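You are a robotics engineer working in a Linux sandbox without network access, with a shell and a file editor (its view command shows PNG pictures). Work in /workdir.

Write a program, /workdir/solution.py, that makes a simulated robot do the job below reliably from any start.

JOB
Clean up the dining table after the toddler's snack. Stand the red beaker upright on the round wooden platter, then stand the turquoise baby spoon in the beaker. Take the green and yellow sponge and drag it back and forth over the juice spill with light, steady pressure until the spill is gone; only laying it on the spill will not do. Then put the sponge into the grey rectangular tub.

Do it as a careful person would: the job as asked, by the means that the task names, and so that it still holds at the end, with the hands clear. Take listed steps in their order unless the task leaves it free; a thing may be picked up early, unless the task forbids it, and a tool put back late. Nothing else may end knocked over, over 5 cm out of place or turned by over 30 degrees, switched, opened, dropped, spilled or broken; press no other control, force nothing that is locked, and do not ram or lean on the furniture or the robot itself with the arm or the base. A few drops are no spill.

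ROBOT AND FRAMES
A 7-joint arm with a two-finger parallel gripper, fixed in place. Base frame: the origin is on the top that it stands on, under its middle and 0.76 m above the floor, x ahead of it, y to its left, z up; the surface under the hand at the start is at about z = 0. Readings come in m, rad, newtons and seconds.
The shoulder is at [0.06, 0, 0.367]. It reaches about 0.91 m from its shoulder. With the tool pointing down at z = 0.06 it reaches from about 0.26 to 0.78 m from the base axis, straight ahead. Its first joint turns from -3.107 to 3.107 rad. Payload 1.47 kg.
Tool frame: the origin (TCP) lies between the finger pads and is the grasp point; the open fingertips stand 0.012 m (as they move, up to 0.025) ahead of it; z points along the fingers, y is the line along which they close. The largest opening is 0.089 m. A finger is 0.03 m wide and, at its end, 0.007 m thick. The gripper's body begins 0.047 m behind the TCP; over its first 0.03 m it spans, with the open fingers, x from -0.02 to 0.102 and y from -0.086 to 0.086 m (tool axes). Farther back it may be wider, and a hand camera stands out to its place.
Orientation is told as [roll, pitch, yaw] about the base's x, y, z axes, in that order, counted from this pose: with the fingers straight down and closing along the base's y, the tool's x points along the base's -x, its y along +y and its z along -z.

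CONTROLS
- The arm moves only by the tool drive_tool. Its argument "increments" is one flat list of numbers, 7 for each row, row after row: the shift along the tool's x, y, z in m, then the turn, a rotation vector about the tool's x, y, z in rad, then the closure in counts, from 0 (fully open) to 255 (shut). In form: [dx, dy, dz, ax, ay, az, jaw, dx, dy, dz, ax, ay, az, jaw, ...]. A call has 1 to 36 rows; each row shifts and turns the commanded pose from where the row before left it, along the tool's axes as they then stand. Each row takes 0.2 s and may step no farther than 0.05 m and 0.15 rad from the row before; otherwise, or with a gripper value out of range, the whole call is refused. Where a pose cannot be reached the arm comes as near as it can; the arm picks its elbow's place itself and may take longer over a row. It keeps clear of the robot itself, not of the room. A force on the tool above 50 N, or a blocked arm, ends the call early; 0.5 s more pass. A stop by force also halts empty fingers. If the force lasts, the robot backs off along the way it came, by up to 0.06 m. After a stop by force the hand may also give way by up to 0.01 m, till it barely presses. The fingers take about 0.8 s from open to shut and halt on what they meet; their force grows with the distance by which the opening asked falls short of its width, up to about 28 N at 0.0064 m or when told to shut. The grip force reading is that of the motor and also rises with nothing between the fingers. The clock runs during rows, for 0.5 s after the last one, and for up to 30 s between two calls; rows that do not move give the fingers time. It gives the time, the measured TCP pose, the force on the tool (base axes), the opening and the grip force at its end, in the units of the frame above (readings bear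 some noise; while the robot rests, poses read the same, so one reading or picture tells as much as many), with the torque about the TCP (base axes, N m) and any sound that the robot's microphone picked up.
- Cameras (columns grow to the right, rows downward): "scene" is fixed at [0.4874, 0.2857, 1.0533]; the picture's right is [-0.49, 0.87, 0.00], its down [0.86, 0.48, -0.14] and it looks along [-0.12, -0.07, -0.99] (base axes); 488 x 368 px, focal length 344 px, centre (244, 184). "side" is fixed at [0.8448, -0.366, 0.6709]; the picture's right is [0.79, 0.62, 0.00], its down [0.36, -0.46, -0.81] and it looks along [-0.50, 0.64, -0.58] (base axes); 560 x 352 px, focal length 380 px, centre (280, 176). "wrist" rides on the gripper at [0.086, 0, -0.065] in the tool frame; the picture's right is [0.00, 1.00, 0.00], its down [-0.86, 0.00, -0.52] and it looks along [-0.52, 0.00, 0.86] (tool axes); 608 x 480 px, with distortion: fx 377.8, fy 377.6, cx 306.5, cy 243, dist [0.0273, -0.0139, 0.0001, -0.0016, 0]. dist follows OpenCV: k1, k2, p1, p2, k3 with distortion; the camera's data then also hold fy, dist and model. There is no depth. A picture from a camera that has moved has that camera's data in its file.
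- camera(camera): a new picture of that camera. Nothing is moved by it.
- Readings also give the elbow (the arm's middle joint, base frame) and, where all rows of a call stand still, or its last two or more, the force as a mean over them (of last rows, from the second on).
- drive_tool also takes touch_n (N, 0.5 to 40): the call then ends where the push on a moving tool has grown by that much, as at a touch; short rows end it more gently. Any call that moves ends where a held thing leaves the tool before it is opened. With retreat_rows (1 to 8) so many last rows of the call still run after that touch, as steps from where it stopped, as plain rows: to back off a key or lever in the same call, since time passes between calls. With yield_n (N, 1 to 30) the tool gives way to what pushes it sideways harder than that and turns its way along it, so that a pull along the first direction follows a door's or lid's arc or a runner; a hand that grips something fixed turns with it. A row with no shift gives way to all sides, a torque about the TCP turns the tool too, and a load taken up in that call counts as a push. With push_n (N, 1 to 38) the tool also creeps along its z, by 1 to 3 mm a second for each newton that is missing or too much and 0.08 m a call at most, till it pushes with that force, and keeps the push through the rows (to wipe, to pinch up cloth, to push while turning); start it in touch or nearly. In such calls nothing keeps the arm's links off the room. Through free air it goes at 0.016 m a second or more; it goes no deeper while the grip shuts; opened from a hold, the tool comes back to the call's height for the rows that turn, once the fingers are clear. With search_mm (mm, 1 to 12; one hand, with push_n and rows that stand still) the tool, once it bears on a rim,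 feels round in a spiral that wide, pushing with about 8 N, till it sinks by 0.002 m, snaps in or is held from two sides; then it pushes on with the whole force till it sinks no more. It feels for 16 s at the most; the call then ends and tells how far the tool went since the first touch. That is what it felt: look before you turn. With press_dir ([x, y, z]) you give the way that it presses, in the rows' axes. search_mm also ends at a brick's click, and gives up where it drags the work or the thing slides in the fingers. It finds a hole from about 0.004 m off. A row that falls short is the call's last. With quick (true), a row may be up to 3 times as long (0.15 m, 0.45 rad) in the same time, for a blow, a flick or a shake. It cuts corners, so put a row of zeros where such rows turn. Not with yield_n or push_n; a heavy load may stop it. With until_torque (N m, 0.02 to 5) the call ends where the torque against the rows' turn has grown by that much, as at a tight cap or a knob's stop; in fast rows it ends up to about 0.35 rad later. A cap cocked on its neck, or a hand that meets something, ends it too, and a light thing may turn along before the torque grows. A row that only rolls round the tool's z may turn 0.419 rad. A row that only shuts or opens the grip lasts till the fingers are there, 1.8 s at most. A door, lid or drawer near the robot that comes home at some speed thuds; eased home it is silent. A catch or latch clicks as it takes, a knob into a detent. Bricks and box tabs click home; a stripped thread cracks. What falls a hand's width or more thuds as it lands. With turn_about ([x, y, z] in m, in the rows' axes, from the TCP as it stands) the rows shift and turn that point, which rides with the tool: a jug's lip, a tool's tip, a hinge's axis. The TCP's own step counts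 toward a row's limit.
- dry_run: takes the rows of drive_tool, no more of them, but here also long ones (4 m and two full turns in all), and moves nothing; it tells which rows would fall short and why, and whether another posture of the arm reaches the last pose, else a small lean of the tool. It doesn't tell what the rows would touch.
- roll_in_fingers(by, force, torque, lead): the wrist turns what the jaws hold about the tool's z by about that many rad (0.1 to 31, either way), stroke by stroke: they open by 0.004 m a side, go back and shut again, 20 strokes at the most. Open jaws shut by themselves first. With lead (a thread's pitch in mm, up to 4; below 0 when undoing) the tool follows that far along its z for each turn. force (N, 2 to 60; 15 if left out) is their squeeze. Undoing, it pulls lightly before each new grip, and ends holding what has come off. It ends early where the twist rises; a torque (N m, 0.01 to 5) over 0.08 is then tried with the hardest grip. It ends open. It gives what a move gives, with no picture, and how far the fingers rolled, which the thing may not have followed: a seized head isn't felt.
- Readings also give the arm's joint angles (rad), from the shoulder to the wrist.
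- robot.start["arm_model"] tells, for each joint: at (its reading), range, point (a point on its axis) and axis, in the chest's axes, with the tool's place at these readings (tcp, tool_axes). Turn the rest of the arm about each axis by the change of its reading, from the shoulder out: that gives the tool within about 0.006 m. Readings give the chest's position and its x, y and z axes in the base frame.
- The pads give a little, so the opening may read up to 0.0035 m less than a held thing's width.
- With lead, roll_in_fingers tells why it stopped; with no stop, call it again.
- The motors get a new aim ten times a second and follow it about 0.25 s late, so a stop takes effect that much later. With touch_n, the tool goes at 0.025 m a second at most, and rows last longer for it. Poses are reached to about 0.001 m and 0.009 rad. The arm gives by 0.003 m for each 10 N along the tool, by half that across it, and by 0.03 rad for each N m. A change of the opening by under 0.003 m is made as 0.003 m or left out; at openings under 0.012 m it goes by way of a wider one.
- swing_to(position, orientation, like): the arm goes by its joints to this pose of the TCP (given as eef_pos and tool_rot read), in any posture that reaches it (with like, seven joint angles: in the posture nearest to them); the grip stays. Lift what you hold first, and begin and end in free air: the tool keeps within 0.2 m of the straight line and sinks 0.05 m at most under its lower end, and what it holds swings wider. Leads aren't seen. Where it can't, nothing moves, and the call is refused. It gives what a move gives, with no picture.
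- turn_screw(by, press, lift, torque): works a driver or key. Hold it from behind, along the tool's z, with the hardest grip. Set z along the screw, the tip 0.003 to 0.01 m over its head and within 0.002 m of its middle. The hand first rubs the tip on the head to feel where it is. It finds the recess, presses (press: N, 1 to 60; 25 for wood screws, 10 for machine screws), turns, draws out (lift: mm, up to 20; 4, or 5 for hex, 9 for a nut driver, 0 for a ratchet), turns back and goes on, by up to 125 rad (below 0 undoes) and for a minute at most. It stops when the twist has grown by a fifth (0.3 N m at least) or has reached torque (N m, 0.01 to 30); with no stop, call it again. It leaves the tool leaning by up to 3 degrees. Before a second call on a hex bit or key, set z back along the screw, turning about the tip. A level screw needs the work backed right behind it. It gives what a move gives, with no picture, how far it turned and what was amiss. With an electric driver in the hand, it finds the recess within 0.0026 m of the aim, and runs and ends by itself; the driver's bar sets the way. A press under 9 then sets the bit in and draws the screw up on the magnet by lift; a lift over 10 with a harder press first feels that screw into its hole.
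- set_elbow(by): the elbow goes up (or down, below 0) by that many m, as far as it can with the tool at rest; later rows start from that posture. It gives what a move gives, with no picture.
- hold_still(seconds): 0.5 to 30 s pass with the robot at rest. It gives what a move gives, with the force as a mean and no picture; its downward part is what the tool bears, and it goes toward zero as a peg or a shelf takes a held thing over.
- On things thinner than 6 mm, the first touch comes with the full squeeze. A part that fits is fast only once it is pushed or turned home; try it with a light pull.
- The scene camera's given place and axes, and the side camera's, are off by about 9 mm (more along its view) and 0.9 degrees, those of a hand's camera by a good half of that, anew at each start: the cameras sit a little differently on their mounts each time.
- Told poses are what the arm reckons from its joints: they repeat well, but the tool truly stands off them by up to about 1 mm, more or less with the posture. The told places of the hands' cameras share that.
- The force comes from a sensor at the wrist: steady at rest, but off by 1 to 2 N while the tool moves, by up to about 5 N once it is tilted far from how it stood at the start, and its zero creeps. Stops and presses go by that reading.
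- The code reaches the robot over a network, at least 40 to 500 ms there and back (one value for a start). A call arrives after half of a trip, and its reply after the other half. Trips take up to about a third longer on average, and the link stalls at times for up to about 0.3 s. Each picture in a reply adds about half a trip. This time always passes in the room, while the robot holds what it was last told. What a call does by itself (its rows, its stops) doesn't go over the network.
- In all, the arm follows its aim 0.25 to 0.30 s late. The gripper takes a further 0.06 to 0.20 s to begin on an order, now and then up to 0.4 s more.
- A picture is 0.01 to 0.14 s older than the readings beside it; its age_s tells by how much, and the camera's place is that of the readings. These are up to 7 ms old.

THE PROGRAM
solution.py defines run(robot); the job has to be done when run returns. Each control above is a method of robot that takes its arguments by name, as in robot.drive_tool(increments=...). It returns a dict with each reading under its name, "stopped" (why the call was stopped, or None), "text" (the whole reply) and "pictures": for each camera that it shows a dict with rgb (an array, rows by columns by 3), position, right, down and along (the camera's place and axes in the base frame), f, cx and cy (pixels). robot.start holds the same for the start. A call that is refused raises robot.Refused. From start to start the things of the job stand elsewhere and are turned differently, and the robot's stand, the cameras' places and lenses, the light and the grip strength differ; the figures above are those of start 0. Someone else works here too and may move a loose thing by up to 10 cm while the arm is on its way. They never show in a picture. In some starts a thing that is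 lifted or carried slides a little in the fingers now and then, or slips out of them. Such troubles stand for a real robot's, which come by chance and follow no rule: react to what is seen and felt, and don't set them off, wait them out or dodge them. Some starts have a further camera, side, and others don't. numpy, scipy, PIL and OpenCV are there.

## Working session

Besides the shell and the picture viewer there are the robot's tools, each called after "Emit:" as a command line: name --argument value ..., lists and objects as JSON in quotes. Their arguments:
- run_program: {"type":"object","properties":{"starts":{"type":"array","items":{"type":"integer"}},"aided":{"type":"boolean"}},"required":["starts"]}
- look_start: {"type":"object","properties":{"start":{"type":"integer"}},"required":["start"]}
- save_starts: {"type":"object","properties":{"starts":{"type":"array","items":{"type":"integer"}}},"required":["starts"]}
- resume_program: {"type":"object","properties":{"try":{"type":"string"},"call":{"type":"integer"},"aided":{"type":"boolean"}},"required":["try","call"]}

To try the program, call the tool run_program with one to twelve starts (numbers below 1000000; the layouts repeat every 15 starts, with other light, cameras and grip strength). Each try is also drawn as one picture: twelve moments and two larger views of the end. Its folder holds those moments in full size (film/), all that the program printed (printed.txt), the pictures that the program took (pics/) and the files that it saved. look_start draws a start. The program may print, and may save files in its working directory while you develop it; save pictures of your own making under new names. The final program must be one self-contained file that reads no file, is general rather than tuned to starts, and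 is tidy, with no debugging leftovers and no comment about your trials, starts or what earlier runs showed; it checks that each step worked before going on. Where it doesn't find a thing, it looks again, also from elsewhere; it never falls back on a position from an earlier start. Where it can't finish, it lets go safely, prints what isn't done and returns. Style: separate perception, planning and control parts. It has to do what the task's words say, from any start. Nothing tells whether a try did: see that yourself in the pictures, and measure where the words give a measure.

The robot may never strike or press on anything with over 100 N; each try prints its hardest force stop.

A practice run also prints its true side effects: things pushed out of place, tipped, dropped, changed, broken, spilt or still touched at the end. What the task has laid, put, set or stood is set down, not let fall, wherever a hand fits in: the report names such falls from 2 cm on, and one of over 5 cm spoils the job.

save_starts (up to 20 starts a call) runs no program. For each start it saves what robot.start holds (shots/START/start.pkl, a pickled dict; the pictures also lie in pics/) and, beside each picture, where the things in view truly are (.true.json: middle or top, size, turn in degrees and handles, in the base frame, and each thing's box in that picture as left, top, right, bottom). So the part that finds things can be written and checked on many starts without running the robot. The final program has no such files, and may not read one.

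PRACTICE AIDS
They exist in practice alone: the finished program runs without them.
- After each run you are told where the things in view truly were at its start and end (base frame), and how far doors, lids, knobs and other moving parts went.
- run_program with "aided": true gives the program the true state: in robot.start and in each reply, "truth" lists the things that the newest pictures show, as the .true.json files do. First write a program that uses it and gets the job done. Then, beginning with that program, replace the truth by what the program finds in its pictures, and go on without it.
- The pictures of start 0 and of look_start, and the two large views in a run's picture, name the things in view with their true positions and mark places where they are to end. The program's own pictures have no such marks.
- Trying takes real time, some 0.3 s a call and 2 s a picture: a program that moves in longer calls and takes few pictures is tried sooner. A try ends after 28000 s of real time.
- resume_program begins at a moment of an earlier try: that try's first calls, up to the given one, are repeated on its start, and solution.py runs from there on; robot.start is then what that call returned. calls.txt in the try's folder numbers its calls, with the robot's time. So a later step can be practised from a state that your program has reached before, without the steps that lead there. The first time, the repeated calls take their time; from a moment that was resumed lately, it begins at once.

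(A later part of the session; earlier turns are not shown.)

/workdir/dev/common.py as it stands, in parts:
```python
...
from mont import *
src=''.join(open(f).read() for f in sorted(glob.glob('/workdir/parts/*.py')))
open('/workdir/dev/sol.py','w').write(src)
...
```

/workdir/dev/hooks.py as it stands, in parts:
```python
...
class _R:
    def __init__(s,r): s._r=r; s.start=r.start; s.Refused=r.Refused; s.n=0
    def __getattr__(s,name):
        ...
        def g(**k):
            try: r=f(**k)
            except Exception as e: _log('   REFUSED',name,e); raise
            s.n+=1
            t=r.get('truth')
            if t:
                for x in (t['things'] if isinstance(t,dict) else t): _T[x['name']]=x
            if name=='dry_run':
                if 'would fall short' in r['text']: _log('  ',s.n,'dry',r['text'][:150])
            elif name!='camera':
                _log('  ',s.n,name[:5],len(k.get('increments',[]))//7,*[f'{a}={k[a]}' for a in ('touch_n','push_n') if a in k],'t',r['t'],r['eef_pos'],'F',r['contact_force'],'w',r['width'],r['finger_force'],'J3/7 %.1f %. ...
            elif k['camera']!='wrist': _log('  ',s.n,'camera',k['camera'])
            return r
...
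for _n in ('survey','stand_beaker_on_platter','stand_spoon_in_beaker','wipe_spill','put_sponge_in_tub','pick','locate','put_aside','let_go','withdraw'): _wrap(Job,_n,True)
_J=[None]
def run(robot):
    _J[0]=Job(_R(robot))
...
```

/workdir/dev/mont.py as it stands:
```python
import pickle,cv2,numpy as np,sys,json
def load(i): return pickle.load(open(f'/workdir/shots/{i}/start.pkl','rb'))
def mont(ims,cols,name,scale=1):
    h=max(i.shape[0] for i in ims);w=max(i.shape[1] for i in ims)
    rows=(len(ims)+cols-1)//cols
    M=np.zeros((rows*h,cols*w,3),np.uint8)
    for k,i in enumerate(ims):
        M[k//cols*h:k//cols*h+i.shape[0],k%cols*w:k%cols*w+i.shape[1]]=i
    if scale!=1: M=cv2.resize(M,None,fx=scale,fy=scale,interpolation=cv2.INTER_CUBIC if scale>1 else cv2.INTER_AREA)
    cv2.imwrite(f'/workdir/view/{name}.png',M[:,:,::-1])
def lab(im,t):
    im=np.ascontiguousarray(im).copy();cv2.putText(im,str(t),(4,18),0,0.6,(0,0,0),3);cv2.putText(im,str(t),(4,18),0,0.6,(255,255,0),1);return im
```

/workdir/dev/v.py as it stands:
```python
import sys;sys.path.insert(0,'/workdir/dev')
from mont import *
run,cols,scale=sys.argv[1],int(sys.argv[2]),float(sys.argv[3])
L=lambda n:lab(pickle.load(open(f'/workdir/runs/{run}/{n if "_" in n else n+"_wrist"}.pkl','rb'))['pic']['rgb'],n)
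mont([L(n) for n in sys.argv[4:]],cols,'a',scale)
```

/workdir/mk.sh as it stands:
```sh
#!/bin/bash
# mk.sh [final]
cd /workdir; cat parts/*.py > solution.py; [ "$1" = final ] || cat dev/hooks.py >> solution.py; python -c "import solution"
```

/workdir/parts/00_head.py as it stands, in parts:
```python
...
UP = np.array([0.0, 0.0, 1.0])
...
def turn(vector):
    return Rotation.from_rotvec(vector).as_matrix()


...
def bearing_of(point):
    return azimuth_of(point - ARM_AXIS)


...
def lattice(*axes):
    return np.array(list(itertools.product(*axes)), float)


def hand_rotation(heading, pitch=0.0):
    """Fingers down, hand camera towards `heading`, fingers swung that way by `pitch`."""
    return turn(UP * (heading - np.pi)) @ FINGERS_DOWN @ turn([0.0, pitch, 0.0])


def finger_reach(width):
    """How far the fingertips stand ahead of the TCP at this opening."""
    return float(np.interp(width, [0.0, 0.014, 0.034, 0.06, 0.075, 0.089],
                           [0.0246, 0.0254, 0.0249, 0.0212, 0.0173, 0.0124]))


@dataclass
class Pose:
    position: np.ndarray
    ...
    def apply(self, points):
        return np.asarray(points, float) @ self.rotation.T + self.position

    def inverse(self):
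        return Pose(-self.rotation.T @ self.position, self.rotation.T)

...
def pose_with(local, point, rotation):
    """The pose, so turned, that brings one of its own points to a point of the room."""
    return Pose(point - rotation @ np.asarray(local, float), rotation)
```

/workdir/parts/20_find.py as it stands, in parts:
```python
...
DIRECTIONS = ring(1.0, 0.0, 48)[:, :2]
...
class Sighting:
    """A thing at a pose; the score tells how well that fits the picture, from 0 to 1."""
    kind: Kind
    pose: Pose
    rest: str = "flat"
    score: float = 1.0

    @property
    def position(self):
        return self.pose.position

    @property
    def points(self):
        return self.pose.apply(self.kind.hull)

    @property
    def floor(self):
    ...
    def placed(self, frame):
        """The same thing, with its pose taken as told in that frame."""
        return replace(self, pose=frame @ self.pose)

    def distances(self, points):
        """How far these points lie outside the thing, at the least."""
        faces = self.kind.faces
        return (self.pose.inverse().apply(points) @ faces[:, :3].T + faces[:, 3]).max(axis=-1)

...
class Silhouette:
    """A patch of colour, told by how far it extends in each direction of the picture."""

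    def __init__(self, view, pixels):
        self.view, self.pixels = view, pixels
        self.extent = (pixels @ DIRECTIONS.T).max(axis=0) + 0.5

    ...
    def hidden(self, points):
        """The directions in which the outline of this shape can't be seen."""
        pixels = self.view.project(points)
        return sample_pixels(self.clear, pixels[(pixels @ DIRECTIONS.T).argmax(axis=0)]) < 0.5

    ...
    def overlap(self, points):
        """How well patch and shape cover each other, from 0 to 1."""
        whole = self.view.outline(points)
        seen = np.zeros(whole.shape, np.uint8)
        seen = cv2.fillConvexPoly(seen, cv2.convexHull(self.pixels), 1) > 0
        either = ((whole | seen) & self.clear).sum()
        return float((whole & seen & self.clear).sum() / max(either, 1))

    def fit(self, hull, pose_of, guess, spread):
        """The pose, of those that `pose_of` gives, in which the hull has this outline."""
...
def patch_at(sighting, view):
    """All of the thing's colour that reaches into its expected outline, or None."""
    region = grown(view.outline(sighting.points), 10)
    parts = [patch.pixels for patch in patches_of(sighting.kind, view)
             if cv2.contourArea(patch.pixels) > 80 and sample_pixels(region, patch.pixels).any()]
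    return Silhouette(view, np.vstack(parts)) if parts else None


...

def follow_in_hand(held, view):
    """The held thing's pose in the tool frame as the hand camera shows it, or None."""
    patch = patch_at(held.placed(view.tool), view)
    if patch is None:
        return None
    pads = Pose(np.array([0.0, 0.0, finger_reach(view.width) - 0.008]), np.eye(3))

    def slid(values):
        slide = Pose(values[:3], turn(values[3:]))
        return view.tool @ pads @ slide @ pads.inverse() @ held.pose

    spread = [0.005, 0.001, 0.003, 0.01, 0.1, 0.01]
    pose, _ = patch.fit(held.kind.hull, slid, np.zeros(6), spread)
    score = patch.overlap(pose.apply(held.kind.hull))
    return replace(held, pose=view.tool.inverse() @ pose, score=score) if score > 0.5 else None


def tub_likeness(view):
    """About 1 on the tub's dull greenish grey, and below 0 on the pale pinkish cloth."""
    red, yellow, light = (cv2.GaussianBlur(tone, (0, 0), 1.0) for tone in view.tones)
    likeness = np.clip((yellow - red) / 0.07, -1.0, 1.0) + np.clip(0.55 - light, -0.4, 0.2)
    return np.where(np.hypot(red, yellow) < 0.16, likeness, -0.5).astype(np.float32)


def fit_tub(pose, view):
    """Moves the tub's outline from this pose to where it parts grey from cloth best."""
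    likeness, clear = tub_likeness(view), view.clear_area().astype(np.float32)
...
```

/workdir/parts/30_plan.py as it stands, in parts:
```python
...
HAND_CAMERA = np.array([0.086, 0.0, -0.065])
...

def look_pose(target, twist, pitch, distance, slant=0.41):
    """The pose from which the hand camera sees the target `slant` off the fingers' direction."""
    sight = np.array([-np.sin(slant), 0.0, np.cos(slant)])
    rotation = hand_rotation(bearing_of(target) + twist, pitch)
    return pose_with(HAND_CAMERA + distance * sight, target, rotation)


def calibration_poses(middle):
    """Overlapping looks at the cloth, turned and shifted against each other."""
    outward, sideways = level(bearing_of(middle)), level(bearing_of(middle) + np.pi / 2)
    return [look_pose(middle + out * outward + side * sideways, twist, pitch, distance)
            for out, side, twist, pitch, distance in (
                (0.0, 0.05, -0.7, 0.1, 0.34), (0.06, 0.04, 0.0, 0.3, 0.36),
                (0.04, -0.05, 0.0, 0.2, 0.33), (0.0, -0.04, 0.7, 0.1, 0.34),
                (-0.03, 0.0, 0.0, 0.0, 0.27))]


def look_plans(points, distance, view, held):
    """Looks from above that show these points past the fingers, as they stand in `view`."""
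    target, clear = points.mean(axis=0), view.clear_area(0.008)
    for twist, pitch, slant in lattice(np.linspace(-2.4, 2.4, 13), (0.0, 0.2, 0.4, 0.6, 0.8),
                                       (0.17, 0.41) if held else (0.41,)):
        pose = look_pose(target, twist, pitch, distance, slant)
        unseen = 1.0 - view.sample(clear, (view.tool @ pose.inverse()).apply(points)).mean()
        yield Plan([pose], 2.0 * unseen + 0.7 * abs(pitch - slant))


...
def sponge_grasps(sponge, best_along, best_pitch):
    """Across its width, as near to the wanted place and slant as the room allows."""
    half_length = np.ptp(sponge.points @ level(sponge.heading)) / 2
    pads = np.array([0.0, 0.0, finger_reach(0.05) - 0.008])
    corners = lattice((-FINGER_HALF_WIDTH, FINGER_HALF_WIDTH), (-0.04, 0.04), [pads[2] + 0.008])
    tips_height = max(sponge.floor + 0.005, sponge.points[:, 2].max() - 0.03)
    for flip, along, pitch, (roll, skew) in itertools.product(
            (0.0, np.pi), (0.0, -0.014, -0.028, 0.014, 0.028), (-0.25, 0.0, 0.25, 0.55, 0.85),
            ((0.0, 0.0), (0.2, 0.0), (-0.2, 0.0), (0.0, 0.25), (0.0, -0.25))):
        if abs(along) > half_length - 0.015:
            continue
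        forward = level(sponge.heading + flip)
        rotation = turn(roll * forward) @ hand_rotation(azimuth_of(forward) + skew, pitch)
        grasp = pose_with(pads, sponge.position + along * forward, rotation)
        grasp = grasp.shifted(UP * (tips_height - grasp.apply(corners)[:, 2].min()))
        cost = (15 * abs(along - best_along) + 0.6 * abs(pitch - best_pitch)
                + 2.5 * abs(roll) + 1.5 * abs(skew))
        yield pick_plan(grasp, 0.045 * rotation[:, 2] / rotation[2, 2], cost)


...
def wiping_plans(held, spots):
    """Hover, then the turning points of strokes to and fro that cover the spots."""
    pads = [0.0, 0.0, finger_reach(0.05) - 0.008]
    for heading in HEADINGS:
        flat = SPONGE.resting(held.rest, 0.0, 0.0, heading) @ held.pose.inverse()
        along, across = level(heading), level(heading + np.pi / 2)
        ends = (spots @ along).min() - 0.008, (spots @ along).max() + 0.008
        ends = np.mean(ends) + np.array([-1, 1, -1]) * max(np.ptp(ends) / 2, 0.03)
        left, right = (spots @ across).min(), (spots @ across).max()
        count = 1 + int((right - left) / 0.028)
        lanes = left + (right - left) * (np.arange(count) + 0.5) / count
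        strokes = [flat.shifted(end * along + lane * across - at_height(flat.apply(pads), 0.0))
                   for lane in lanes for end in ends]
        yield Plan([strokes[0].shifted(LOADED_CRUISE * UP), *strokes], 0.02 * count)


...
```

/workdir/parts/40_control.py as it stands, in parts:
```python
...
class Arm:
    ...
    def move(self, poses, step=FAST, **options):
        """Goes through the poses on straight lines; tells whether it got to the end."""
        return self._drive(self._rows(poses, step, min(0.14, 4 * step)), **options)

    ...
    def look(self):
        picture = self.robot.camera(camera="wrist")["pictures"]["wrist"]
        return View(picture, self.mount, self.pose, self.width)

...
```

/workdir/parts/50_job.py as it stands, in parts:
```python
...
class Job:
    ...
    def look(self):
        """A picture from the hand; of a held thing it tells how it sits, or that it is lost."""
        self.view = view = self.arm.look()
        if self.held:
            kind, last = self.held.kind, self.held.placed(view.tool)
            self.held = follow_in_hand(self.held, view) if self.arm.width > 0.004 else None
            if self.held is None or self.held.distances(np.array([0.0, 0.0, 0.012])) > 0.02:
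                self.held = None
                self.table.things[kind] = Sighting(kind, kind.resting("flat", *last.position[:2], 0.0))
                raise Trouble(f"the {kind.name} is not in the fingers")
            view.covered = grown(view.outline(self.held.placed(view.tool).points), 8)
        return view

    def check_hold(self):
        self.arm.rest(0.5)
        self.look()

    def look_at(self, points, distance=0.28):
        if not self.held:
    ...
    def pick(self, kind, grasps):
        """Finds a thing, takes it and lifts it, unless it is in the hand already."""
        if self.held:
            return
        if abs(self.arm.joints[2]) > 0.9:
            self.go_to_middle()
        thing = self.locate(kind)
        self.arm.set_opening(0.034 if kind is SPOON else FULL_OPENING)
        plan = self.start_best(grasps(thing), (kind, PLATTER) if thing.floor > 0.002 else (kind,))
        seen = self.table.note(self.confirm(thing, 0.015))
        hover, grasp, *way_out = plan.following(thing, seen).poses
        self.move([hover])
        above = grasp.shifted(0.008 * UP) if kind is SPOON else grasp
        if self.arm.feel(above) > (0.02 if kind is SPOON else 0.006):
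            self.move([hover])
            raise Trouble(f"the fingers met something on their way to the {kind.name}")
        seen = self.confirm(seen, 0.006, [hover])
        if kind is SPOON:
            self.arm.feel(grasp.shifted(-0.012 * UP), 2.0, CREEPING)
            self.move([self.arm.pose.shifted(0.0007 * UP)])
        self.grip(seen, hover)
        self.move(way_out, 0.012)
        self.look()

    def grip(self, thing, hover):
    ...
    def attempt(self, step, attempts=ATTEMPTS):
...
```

```bash
cd /workdir; head -125 runs/011_start4/log.txt | cut -c1-190; python dev/v.py 011_start4 5 0.6 06 07 08 09 10 11 12 13 14 15 16 17 18 19 20 21 22 23 24 25
```

```text
> survey
 = find ['<tub flat [0.7441, -0.3185, 0.045] rv[0, 0, 49] s0.76>', '<tub flat [-0.2498, -0.382, 0.045] rv[0, 0, 30] s0.40>'] 0.8s
 = find ['<tub flat [0.7739, -0.3334, 0.045] rv[0, 0, 49] s0.83>'] 0.7s
   1 drive 26 t 7.6 [0.4265, -0.1886, 0.3] F [-0.3, -0.2, 0.2] w 0.0888 0.1 J3/7 0.2 -0.0  ("joints allow a turn about the tool's z of", [3.142, -2.967])
   2 drive 8 t 10 [0.4611, -0.1656, 0.25] F [-0.1, -0.2, 0.1] w 0.0888 0.1 J3/7 0.3 0.7  ("joints allow a turn about the tool's z of", [2.269, -3.665])
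   3 hold_ 0 t 11.3 [0.461, -0.1658, 0.2502] F [-0.1, -0.2, 0.0] w 0.0888 0.1 J3/7 0.3 0.7 
   4 PIC 1
   5 drive 7 t 13.9 [0.4758, -0.1715, 0.2704] F [-0.1, 0.0, -0.8] w 0.0888 0 J3/7 0.3 -0.1  ("joints allow a turn about the tool's z of", [3.84, -3.142])
   6 hold_ 0 t 15.2 [0.476, -0.1715, 0.2704] F [-0.2, -0.1, -0.7] w 0.0888 0.1 J3/7 0.3 -0.1 
   7 PIC 2
   8 drive 6 t 17.6 [0.4362, -0.251, 0.2417] F [0.2, -0.1, -0.3] w 0.0888 0 J3/7 0.2 -0.0  ("joints allow a turn about the tool's z of", [2.967, -2.967])
   9 hold_ 0 t 18.9 [0.4363, -0.2507, 0.2418] F [0.1, -0.1, -0.4] w 0.0888 0.1 J3/7 0.2 -0.0 
   10 PIC 3
   11 drive 8 t 21.7 [0.4325, -0.2205, 0.2504] F [-0.3, -0.4, -0.1] w 0.0888 0.1 J3/7 0.1 -0.8  ("joints allow a turn about the tool's z of", [3.84, -2.269])
   12 hold_ 0 t 23 [0.4325, -0.2206, 0.2504] F [-0.3, -0.3, -0.3] w 0.0888 0.1 J3/7 0.1 -0.8 
   13 PIC 4
   14 drive 8 t 25.8 [0.4181, -0.185, 0.182] F [0.0, -0.3, -0.1] w 0.0888 0.1 J3/7 0.2 0.0  ("joints allow a turn about the tool's z of", [2.967, -2.967])
   15 hold_ 0 t 27.1 [0.4182, -0.1854, 0.1822] F [-0.1, -0.3, -0.1] w 0.0888 0 J3/7 0.2 0.0 
   16 PIC 5
 = calibrate_hand_camera [-0.0026, 0.0022, -0.0004, -0.0058, -0.0071, 0.0041] 1.4s
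> stand_beaker_on_platter
> locate platter
   18 drive 10 t 32.1 [0.2843, -0.2927, 0.2961] F [0.6, 0.1, -0.8] w 0.0888 0 J3/7 0.0 -0.0  ("joints allow a turn about the tool's z of", [3.84, -3.84])
 = start_best <plan c0.01 [0.285, -0.293, 0.297] tw0.00 lean[-0.0, -0.4]> 0.0s
   19 PIC 6
 = find ['<platter flat [0.3273, -0.3433, 0.01] rv[0, 0, 159] s0.99>'] 0.0s
 = locate <platter flat [0.3273, -0.3433, 0.01] rv[0, 0, 159] s0.99> 0.1s
> pick beaker
> locate beaker
   21 drive 14 t 36.6 [0.5466, -0.064, 0.228] F [-0.6, -0.3, -1.0] w 0.0888 0.1 J3/7 -0.1 -0.9  ("joints allow a turn about the tool's z of", [3.84, -2.094])
 = start_best <plan c0.02 [0.545, -0.064, 0.229] tw0.44 lean[0.17, -0.36]> 0.0s
   22 PIC 7
 = find ['<beaker flat [0.5896, -0.0422, 0.0425] rv[0, 0, -1] s0.98>'] 0.0s
 = locate <beaker flat [0.5896, -0.0422, 0.0425] rv[0, 0, -1] s0.98> 0.1s
   24 drive 19 t 42.1 [0.5891, -0.0427, 0.1193] F [-0.2, -0.1, 0.1] w 0.0888 0 J3/7 -0.3 1.3  ("joints allow a turn about the tool's z of", [2.269, -5.236])
 = start_best <plan c0.08 [0.59, -0.042, 0.069] tw-1.49 lean[0.0, 0.0]> 0.1s
   25 PIC 8
 = follow <beaker flat [0.5896, -0.0423, 0.0425] rv[0, 0, 0] s0.98> 0.0s
   26 drive 1 t 43.6 [0.5903, -0.0422, 0.1193] F [-0.3, -0.2, 0.2] w 0.0888 0 J3/7 -0.3 1.3  ("joints allow a turn about the tool's z of", [2.269, -5.236])
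   27 drive 11 touch_n=3.0 t 46.6 [0.5881, -0.0425, 0.0683] F [0.1, -0.2, 0.2] w 0.0888 0 J3/7 -0.3 1.2  ("joints allow a turn about the tool's z of", [2.269, -5.236])
   28 PIC 9
 = follow <beaker flat [0.5895, -0.043, 0.0425] rv[0, 0, 2] s0.98> 0.0s
   29 drive 2 t 49.2 [0.5881, -0.0422, 0.0684] F [-0.1, -0.1, 0.2] w 0.0656 16.3 J3/7 -0.3 1.2  ("joints allow a turn about the tool's z of", [2.269, -5.236])
 = squared_up <beaker flat [0.0005, -0.0, 0.0258] rv[-180, 0, -91] s0.98> 0.0s
   30 drive 5 t 51.1 [0.5897, -0.0423, 0.1188] F [0.0, -0.1, -0.3] w 0.0656 16.1 J3/7 -0.3 1.3  ("joints allow a turn about the tool's z of", [2.269, -5.236])
   31 PIC 10
 = follow_in_hand <beaker flat [0.0039, -0.0006, 0.0234] rv[-174, 0, -91] s0.99> 0.0s
   33 drive 23 t 57.2 [0.331, -0.3383, 0.1108] F [0.1, -0.1, -0.2] w 0.0656 16.2 J3/7 -0.7 1.3  ("joints allow a turn about the tool's z of", [2.269, -5.411])
 = start_best <plan c0.00 [0.331, -0.338, 0.071] tw-1.48 lean[-0.11, -0.01]> 0.0s
   34 PIC 11
 = follow_in_hand <beaker flat [0.0043, -0.0007, 0.0232] rv[-172, 0, -91] s0.98> 0.0s
   35 PIC 12
 = follow_in_hand <beaker flat [0.0046, -0.0007, 0.023] rv[-171, 0, -91] s0.98> 0.0s
 = follow <platter flat [0.3283, -0.343, 0.01] rv[0, 0, 156] s0.99> 0.0s
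   36 drive 6 touch_n=3.0 t 60.2 [0.3308, -0.3378, 0.0813] F [0.1, -0.2, -0.3] w 0.0656 15.7 J3/7 -0.6 1.2  ("joints allow a turn about the tool's z of", [2.269, -5.411])
   37 drive 10 touch_n=2.0 t 61.9 [0.331, -0.3379, 0.0756] F [0.1, 0.0, 0.6] w 0.0656 16.2 J3/7 -0.6 1.2 stopped in row 5: the force on the tool changed by as much as was asked; the commande
   38 PIC 13
 = follow_in_hand <beaker flat [0.0037, -0.0001, 0.023] rv[-171, 0, -91] s0.98> 0.0s
 = follow <platter flat [0.3227, -0.3482, 0.01] rv[0, 0, 156] s1.00> 0.0s
> let_go
   39 drive 2 t 64 [0.3311, -0.3379, 0.0756] F [0.3, -0.1, 0.2] w 0.0888 0.1 J3/7 -0.6 1.2  ("joints allow a turn about the tool's z of", [2.269, -5.411])
   40 drive 4 t 65.8 [0.3312, -0.338, 0.1358] F [0.0, -0.2, 0.2] w 0.0888 0 J3/7 -0.8 1.4  ("joints allow a turn about the tool's z of", [2.269, -4.712])
> locate platter
   42 drive 8 t 68.5 [0.3524, -0.3005, 0.2973] F [0.8, 0.1, 0.3] w 0.0888 0 J3/7 -0.9 1.9  ("joints allow a turn about the tool's z of", [1.222, -5.236])
 = start_best <plan c0.01 [0.353, -0.3, 0.297] tw-1.31 lean[-0.39, -0.1]> 0.0s
   43 PIC 14
 = find ['<platter flat [0.3277, -0.3432, 0.01] rv[0, 0, 152] s0.99>'] 0.0s
 = locate <platter flat [0.3277, -0.3432, 0.01] rv[0, 0, 152] s0.99> 0.1s
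> locate beaker
   45 drive 4 t 71 [0.3533, -0.2989, 0.2399] F [0.9, 0.0, 0.3] w 0.0888 0.1 J3/7 -0.9 1.9  ("joints allow a turn about the tool's z of", [1.047, -5.236])
 = start_best <plan c0.01 [0.353, -0.299, 0.24] tw-1.31 lean[-0.39, -0.1]> 0.0s
   46 PIC 15
 = find ['<beaker flat [0.3283, -0.3415, 0.0485] rv[0, 0, 58] s0.98>'] 0.0s
 = locate <beaker flat [0.3283, -0.3415, 0.0485] rv[0, 0, 58] s0.98> 0.1s
> stand_spoon_in_beaker
> locate beaker
   48 drive 3 t 73.2 [0.3547, -0.297, 0.2347] F [0.8, 0.1, 0.3] w 0.0888 0.1 J3/7 -0.9 1.9  ("joints allow a turn about the tool's z of", [1.047, -5.236])
 = start_best <plan c0.01 [0.354, -0.297, 0.235] tw-1.31 lean[-0.39, -0.1]> 0.0s
   49 PIC 16
 = find ['<beaker flat [0.328, -0.3415, 0.0485] rv[0, 0, 150] s0.97>'] 0.0s
 = locate <beaker flat [0.328, -0.3415, 0.0485] rv[0, 0, 150] s0.97> 0.1s
 = spoon_stands_in False 0.0s
> pick spoon
   50 drive 14 t 77.3 [0.4259, -0.1904, 0.3004] F [-0.1, 0.0, 0.1] w 0.0888 0 J3/7 -1.1 0.3  ("joints allow a turn about the tool's z of", [2.967, -3.84])
   51 swing 0 t 79.6 [0.4258, -0.1906, 0.3003] F [-0.1, -0.1, 0.2] w 0.0888 0 J3/7 -0.0 0.0 
> locate spoon
   53 drive 12 t 83.1 [0.679, -0.1346, 0.1904] F [-0.7, 0.3, -1.2] w 0.0888 0.1 J3/7 0.2 -0.7  ("joints allow a turn about the tool's z of", [4.189, -3.142])
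 = start_best <plan c0.02 [0.679, -0.136, 0.19] tw0.43 lean[0.17, -0.36]> 0.0s
   54 PIC 17
 = find ['<spoon flat [0.6966, -0.1474, 0.003] rv[0, 0, 49] s0.97>'] 0.0s
 = locate <spoon flat [0.6966, -0.1474, 0.003] rv[0, 0, 49] s0.97> 0.1s
   55 drive 2 t 85.4 [0.6792, -0.1349, 0.1904] F [-0.5, 0.1, -0.9] w 0.0336 0.1 J3/7 0.2 -0.7  ("joints allow a turn about the tool's z of", [4.189, -3.142])
   57 drive 12 t 89 [0.663, -0.186, 0.0743] F [-1.5, 0.2, -1.6] w 0.0336 0.1 J3/7 0.5 -1.7  ("joints allow a turn about the tool's z of", [5.236, -2.094])
 = start_best <plan c0.02 [0.664, -0.186, 0.029] tw1.15 lean[0.57, -0.25]> 0.0s
   58 PIC 18
 = follow <spoon flat [0.697, -0.1465, 0.003] rv[0, 0, 49] s0.96> 0.0s
   59 drive 1 t 90.5 [0.6638, -0.1852, 0.0742] F [-1.4, 0.1, -1.4] w 0.0336 0 J3/7 0.5 -1.7  ("joints allow a turn about the tool's z of", [5.236, -2.094])
   60 drive 8 touch_n=3.0 t 92.9 [0.6647, -0.1841, 0.038] F [-1.4, 0.0, -1.5] w 0.0336 0.1 J3/7 0.5 -1.8  ("joints allow a turn about the tool's z of", [5.236, -2.094])
   61 PIC 19
 = follow <spoon flat [0.6972, -0.1461, 0.003] rv[0, 0, 49] s0.96> 0.0s
   62 drive 11 touch_n=2.0 t 95.5 [0.6644, -0.1843, 0.0283] F [-1.3, 0.2, -1.1] w 0.0336 0.2 J3/7 0.5 -1.8 stopped in row 7: the force on the tool changed by as much as was asked; the comman
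   63 drive 1 t 96.5 [0.6643, -0.1844, 0.0295] F [-1.5, 0.1, -1.7] w 0.0336 0.1 J3/7 0.5 -1.8  ("joints allow a turn about the tool's z of", [5.236, -2.094])
   64 drive 2 t 98.1 [0.6642, -0.1844, 0.0293] F [-1.6, 0.1, -1.7] w 0.012 28 J3/7 0.5 -1.8  ("joints allow a turn about the tool's z of", [5.236, -2.094])
 = squared_up <spoon flat [0.0258, -0.0, 0.0508] rv[180, -35, 0] s0.96> 0.0s
   65 drive 5 t 100 [0.6635, -0.1849, 0.0742] F [-0.9, 0.7, -1.2] w 0.012 27.4 J3/7 0.5 -1.7  ("joints allow a turn about the tool's z of", [5.236, -2.094])
   66 PIC 20
 = follow_in_hand <spoon flat [0.0296, 0.0001, 0.048] rv[-180, -39, -1] s0.95> 0.1s
> locate beaker
   68 drive 20 t 105.6 [0.2816, -0.3153, 0.2332] F [0.1, -0.3, -1.2] w 0.012 28.8 J3/7 0.5 -1.2  ("joints allow a turn about the tool's z of", [4.538, -3.316])
 = start_best <plan c1.59 [0.283, -0.317, 0.235] tw0.45 lean[0.17, -0.36]> 0.1s
   69 PIC 21
 = follow_in_hand <spoon flat [0.0308, -0.0004, 0.0483] rv[-180, -40, 0] s0.93> 0.0s
 = find ['<beaker flat [0.328, -0.3421, 0.0485] rv[0, 0, 38] s0.38>', '<beaker flat [0.328, -0.342, 0.0485] rv[0, 0, 73] s0.32>'] 0.1s
   70 camera scene
 = find ['<beaker flat [0.316, -0.3347, 0.0485] rv[0, 0, 38] s0.82>'] 0.0s
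   71 camera side
 = find ['<beaker flat [0.3318, -0.354, 0.0485] rv[0, 0, 68] s0.88>'] 0.0s
   73 drive 12 t 110.6 [0.3197, -0.305, 0.2352] F [0.6, -0.2, -0.5] w 0.012 28.4 J3/7 1.2 0.1  ("joints allow a turn about the tool's z of", [3.316, -4.014])
 = start_best <plan c1.57 [0.319, -0.305, 0.235] tw-0.45 lean[-0.17, -0.36]> 0.1s
   74 PIC 22
 = follow_in_hand <spoon flat [0.0304, -0.0003, 0.0497] rv[180, -41, 0] s0.94> 0.0s
 = find ['<beaker flat [0.328, -0.342, 0.0485] rv[0, 0, 107] s0.45>', '<beaker on its side [0.3691, -0.3289, 0.0365] rv[0, 85, 33] s0.07>'] 0.1s
   76 drive 3 t 112.9 [0.3146, -0.2927, 0.2358] F [0.9, 0.0, -0.2] w 0.012 28.1 J3/7 1.1 0.0  ("joints allow a turn about the tool's z of", [3.316, -4.014])
 = start_best <plan c1.53 [0.315, -0.293, 0.235] tw-0.45 lean[-0.17, -0.36]> 0.1s
   77 PIC 23
```

View /workdir/view/a.png

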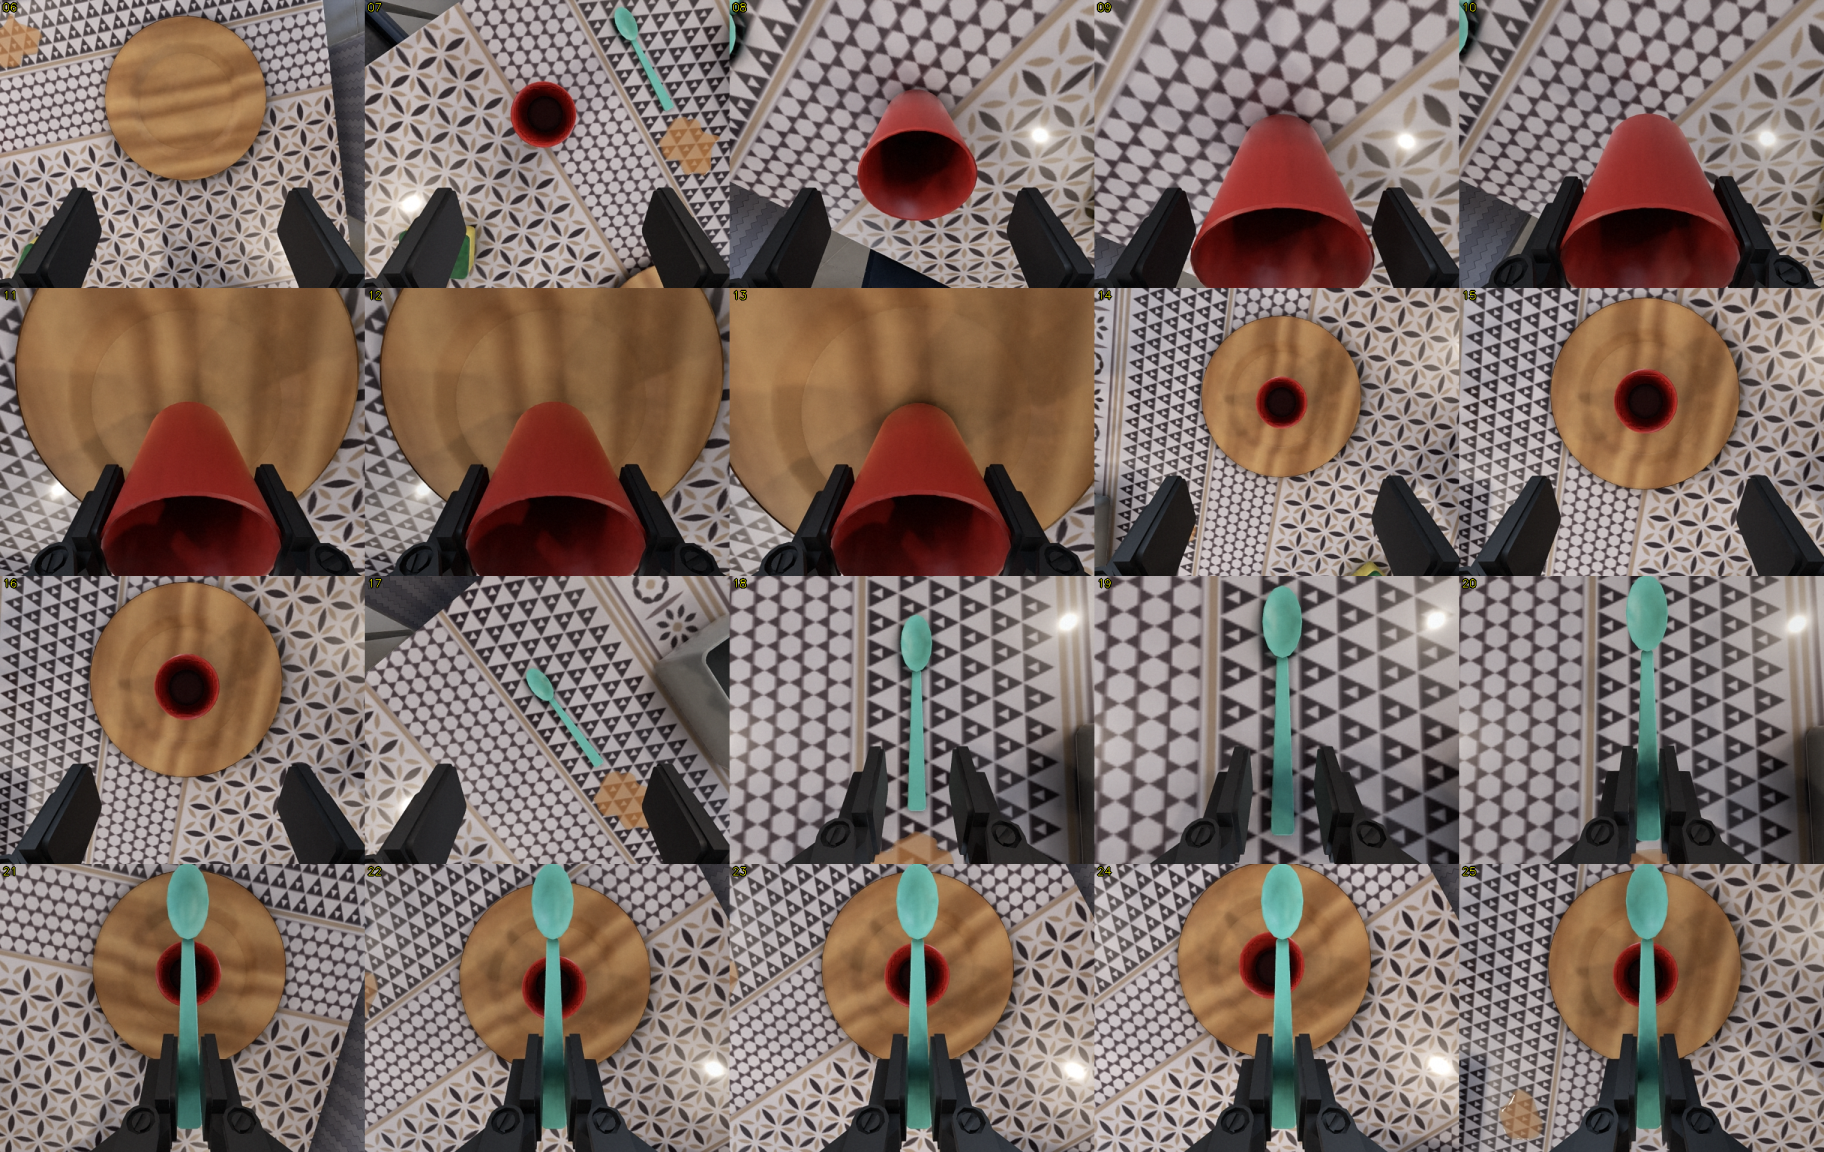

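```bash
cd /workdir && cat > dev/ed.py <<'E'
import glob
def sub(a,b,n=1):
    hits=[f for f in glob.glob('/workdir/parts/*.py')+['/workdir/dev/hooks.py'] if a in open(f).read()]
    assert len(hits)==1,(hits,a)
    s=open(hits[0]).read(); assert n is None or s.count(a)==n,(s.count(a),a)
    open(hits[0],'w').write(s.replace(a,b))
def block(start,end,new):
    hits=[f for f in glob.glob('/workdir/parts/*.py') if start in open(f).read()]
    assert len(hits)==1,(hits,start)
    s=open(hits[0]).read(); assert s.count(start)==1,start
    i=s.index(start); j=s.index(end,i+1) if end else len(s)
    open(hits[0],'w').write(s[:i]+new+s[j:])
E
cd dev && python - <<'E'
from ed import *
block('def follow_in_hand(','def tub_likeness','''def follow_in_hand(held, view):
    """The held thing's pose in the tool frame as the hand camera shows it, or None.

    Only a change of the outline since the last look counts, so that a squeezed or
    imperfectly known shape isn't taken for a slide.
    """
    patch = patch_at(held.placed(view.tool), view)
    if patch is None:
        return None
    pads = Pose(pad_centre(view.width), np.eye(3))

    def slid(values):
        slide = Pose(np.array([values[0], 0.0, values[1]]), turn([0.0, values[2], 0.0]))
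        return view.tool @ pads @ slide @ pads.inverse() @ held.pose

    pose = slid(np.zeros(3))
    if held.misfit is not None:
        mended = Silhouette(view, patch.pixels, held.misfit)
        pose, _ = mended.fit(held.kind.hull, slid, np.zeros(3), [0.004, 0.004, 0.1])
    points = pose.apply(held.kind.hull)
    seen = replace(held, pose=view.tool.inverse() @ pose, score=patch.overlap(points),
                   misfit=patch.misfit(points, patch.hidden(points)))
    return seen if seen.score > 0.5 and seen.distances(pads.position) < 0.02 else None


''')
sub('''    score: float = 1.0

''','''    score: float = 1.0
    misfit: np.ndarray = None

''')
sub('''    def __init__(self, view, pixels):
        self.view, self.pixels = view, pixels
        self.extent = (pixels @ DIRECTIONS.T).max(axis=0) + 0.5''','''    def __init__(self, view, pixels, allowance=0.0):
        self.view, self.pixels = view, pixels
        self.extent = (pixels @ DIRECTIONS.T).max(axis=0) + 0.5 + allowance''')
sub('''@dataclass
class Pose:''','''def pad_centre(width):
    return np.array([0.0, 0.0, finger_reach(width) - 0.008])


@dataclass
class Pose:''')
sub("pads = np.array([0.0, 0.0, finger_reach(0.05) - 0.008])","pads = pad_centre(0.05)")
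sub("pads = [0.0, 0.0, finger_reach(0.05) - 0.008]","pads = pad_centre(0.05)")
sub("if self.held is None or self.held.distances(np.array([0.0, 0.0, 0.012])) > 0.02:","if self.held is None:")
sub('''        self.move(way_out, 0.012)
        self.look()
''','''        self.look()
        self.move(way_out, 0.012)
''')
block('def look_pose(','def calibration_poses','''def look_pose(target, twist, pitch, distance, slant=0.41, aside=0.0):
    """The pose from which the hand camera sees the target at these angles off the fingers."""
    sight = turn([aside, -slant, 0.0]) @ UP
    rotation = hand_rotation(bearing_of(target) + twist, pitch)
    return pose_with(HAND_CAMERA + distance * sight, target, rotation)


''')
block('    for twist, pitch, slant in lattice(','        unseen = ','''    sights = [(0.41, 0.0)] + [(0.17, 0.0), (0.3, 0.36), (0.3, -0.36)] * bool(held)
    for twist, pitch, (slant, aside) in itertools.product(
            np.linspace(-2.4, 2.4, 13), (0.0, 0.2, 0.4, 0.6, 0.8), sights):
        pose = look_pose(target, twist, pitch, distance, slant, aside)
''')
sub(" and 'mean' not in a]"," and 'mean' not in a and 'joints allow' not in a]")
sub("(r['stopped'] or '')[:140]","(r['stopped'] or '').replace('the force on the tool changed by as much as was asked','TOUCH').split('; the command')[0][:140]")
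sub("_J=[None]","_J=[None]\nJob.attempt.__defaults__=(4,)")
E
cd .. && ./mk.sh
```

```text
(no output)
```

Emit:
run_program --starts '[4]' --aided true

```text
start 4: the program ran to its end; ended at 318 s after 191 calls; force stops 0; side effects: none; picture: runs/012_start4/film.png
truly, at the start (base frame, m): red beaker middle [0.589, -0.042, 0.043], turned 49.0 degrees; wooden platter middle [0.327, -0.344, 0.01], turned 49.0 degrees; baby spoon middle [0.696, -0.148, 0.003], turned 49.0 degrees; sponge middle [0.357, 0.047, 0.016]; sink caddy middle [0.765, -0.327, 0.045], turned 49.0 degrees
truly, at the end (base frame, m): red beaker middle [0.325, -0.344, 0.048], turned 8.0 degrees; wooden platter middle [0.327, -0.344, 0.01], turned 49.0 degrees; baby spoon middle [0.309, -0.339, 0.073], turned -14.0 degrees; sponge middle [0.747, -0.345, 0.02]; sink caddy middle [0.758, -0.322, 0.045], turned 47.0 degrees
stand spoon in beaker: the spoon is not where it was
stand spoon in beaker: the spoon is not in the fingers
The job is done.
```

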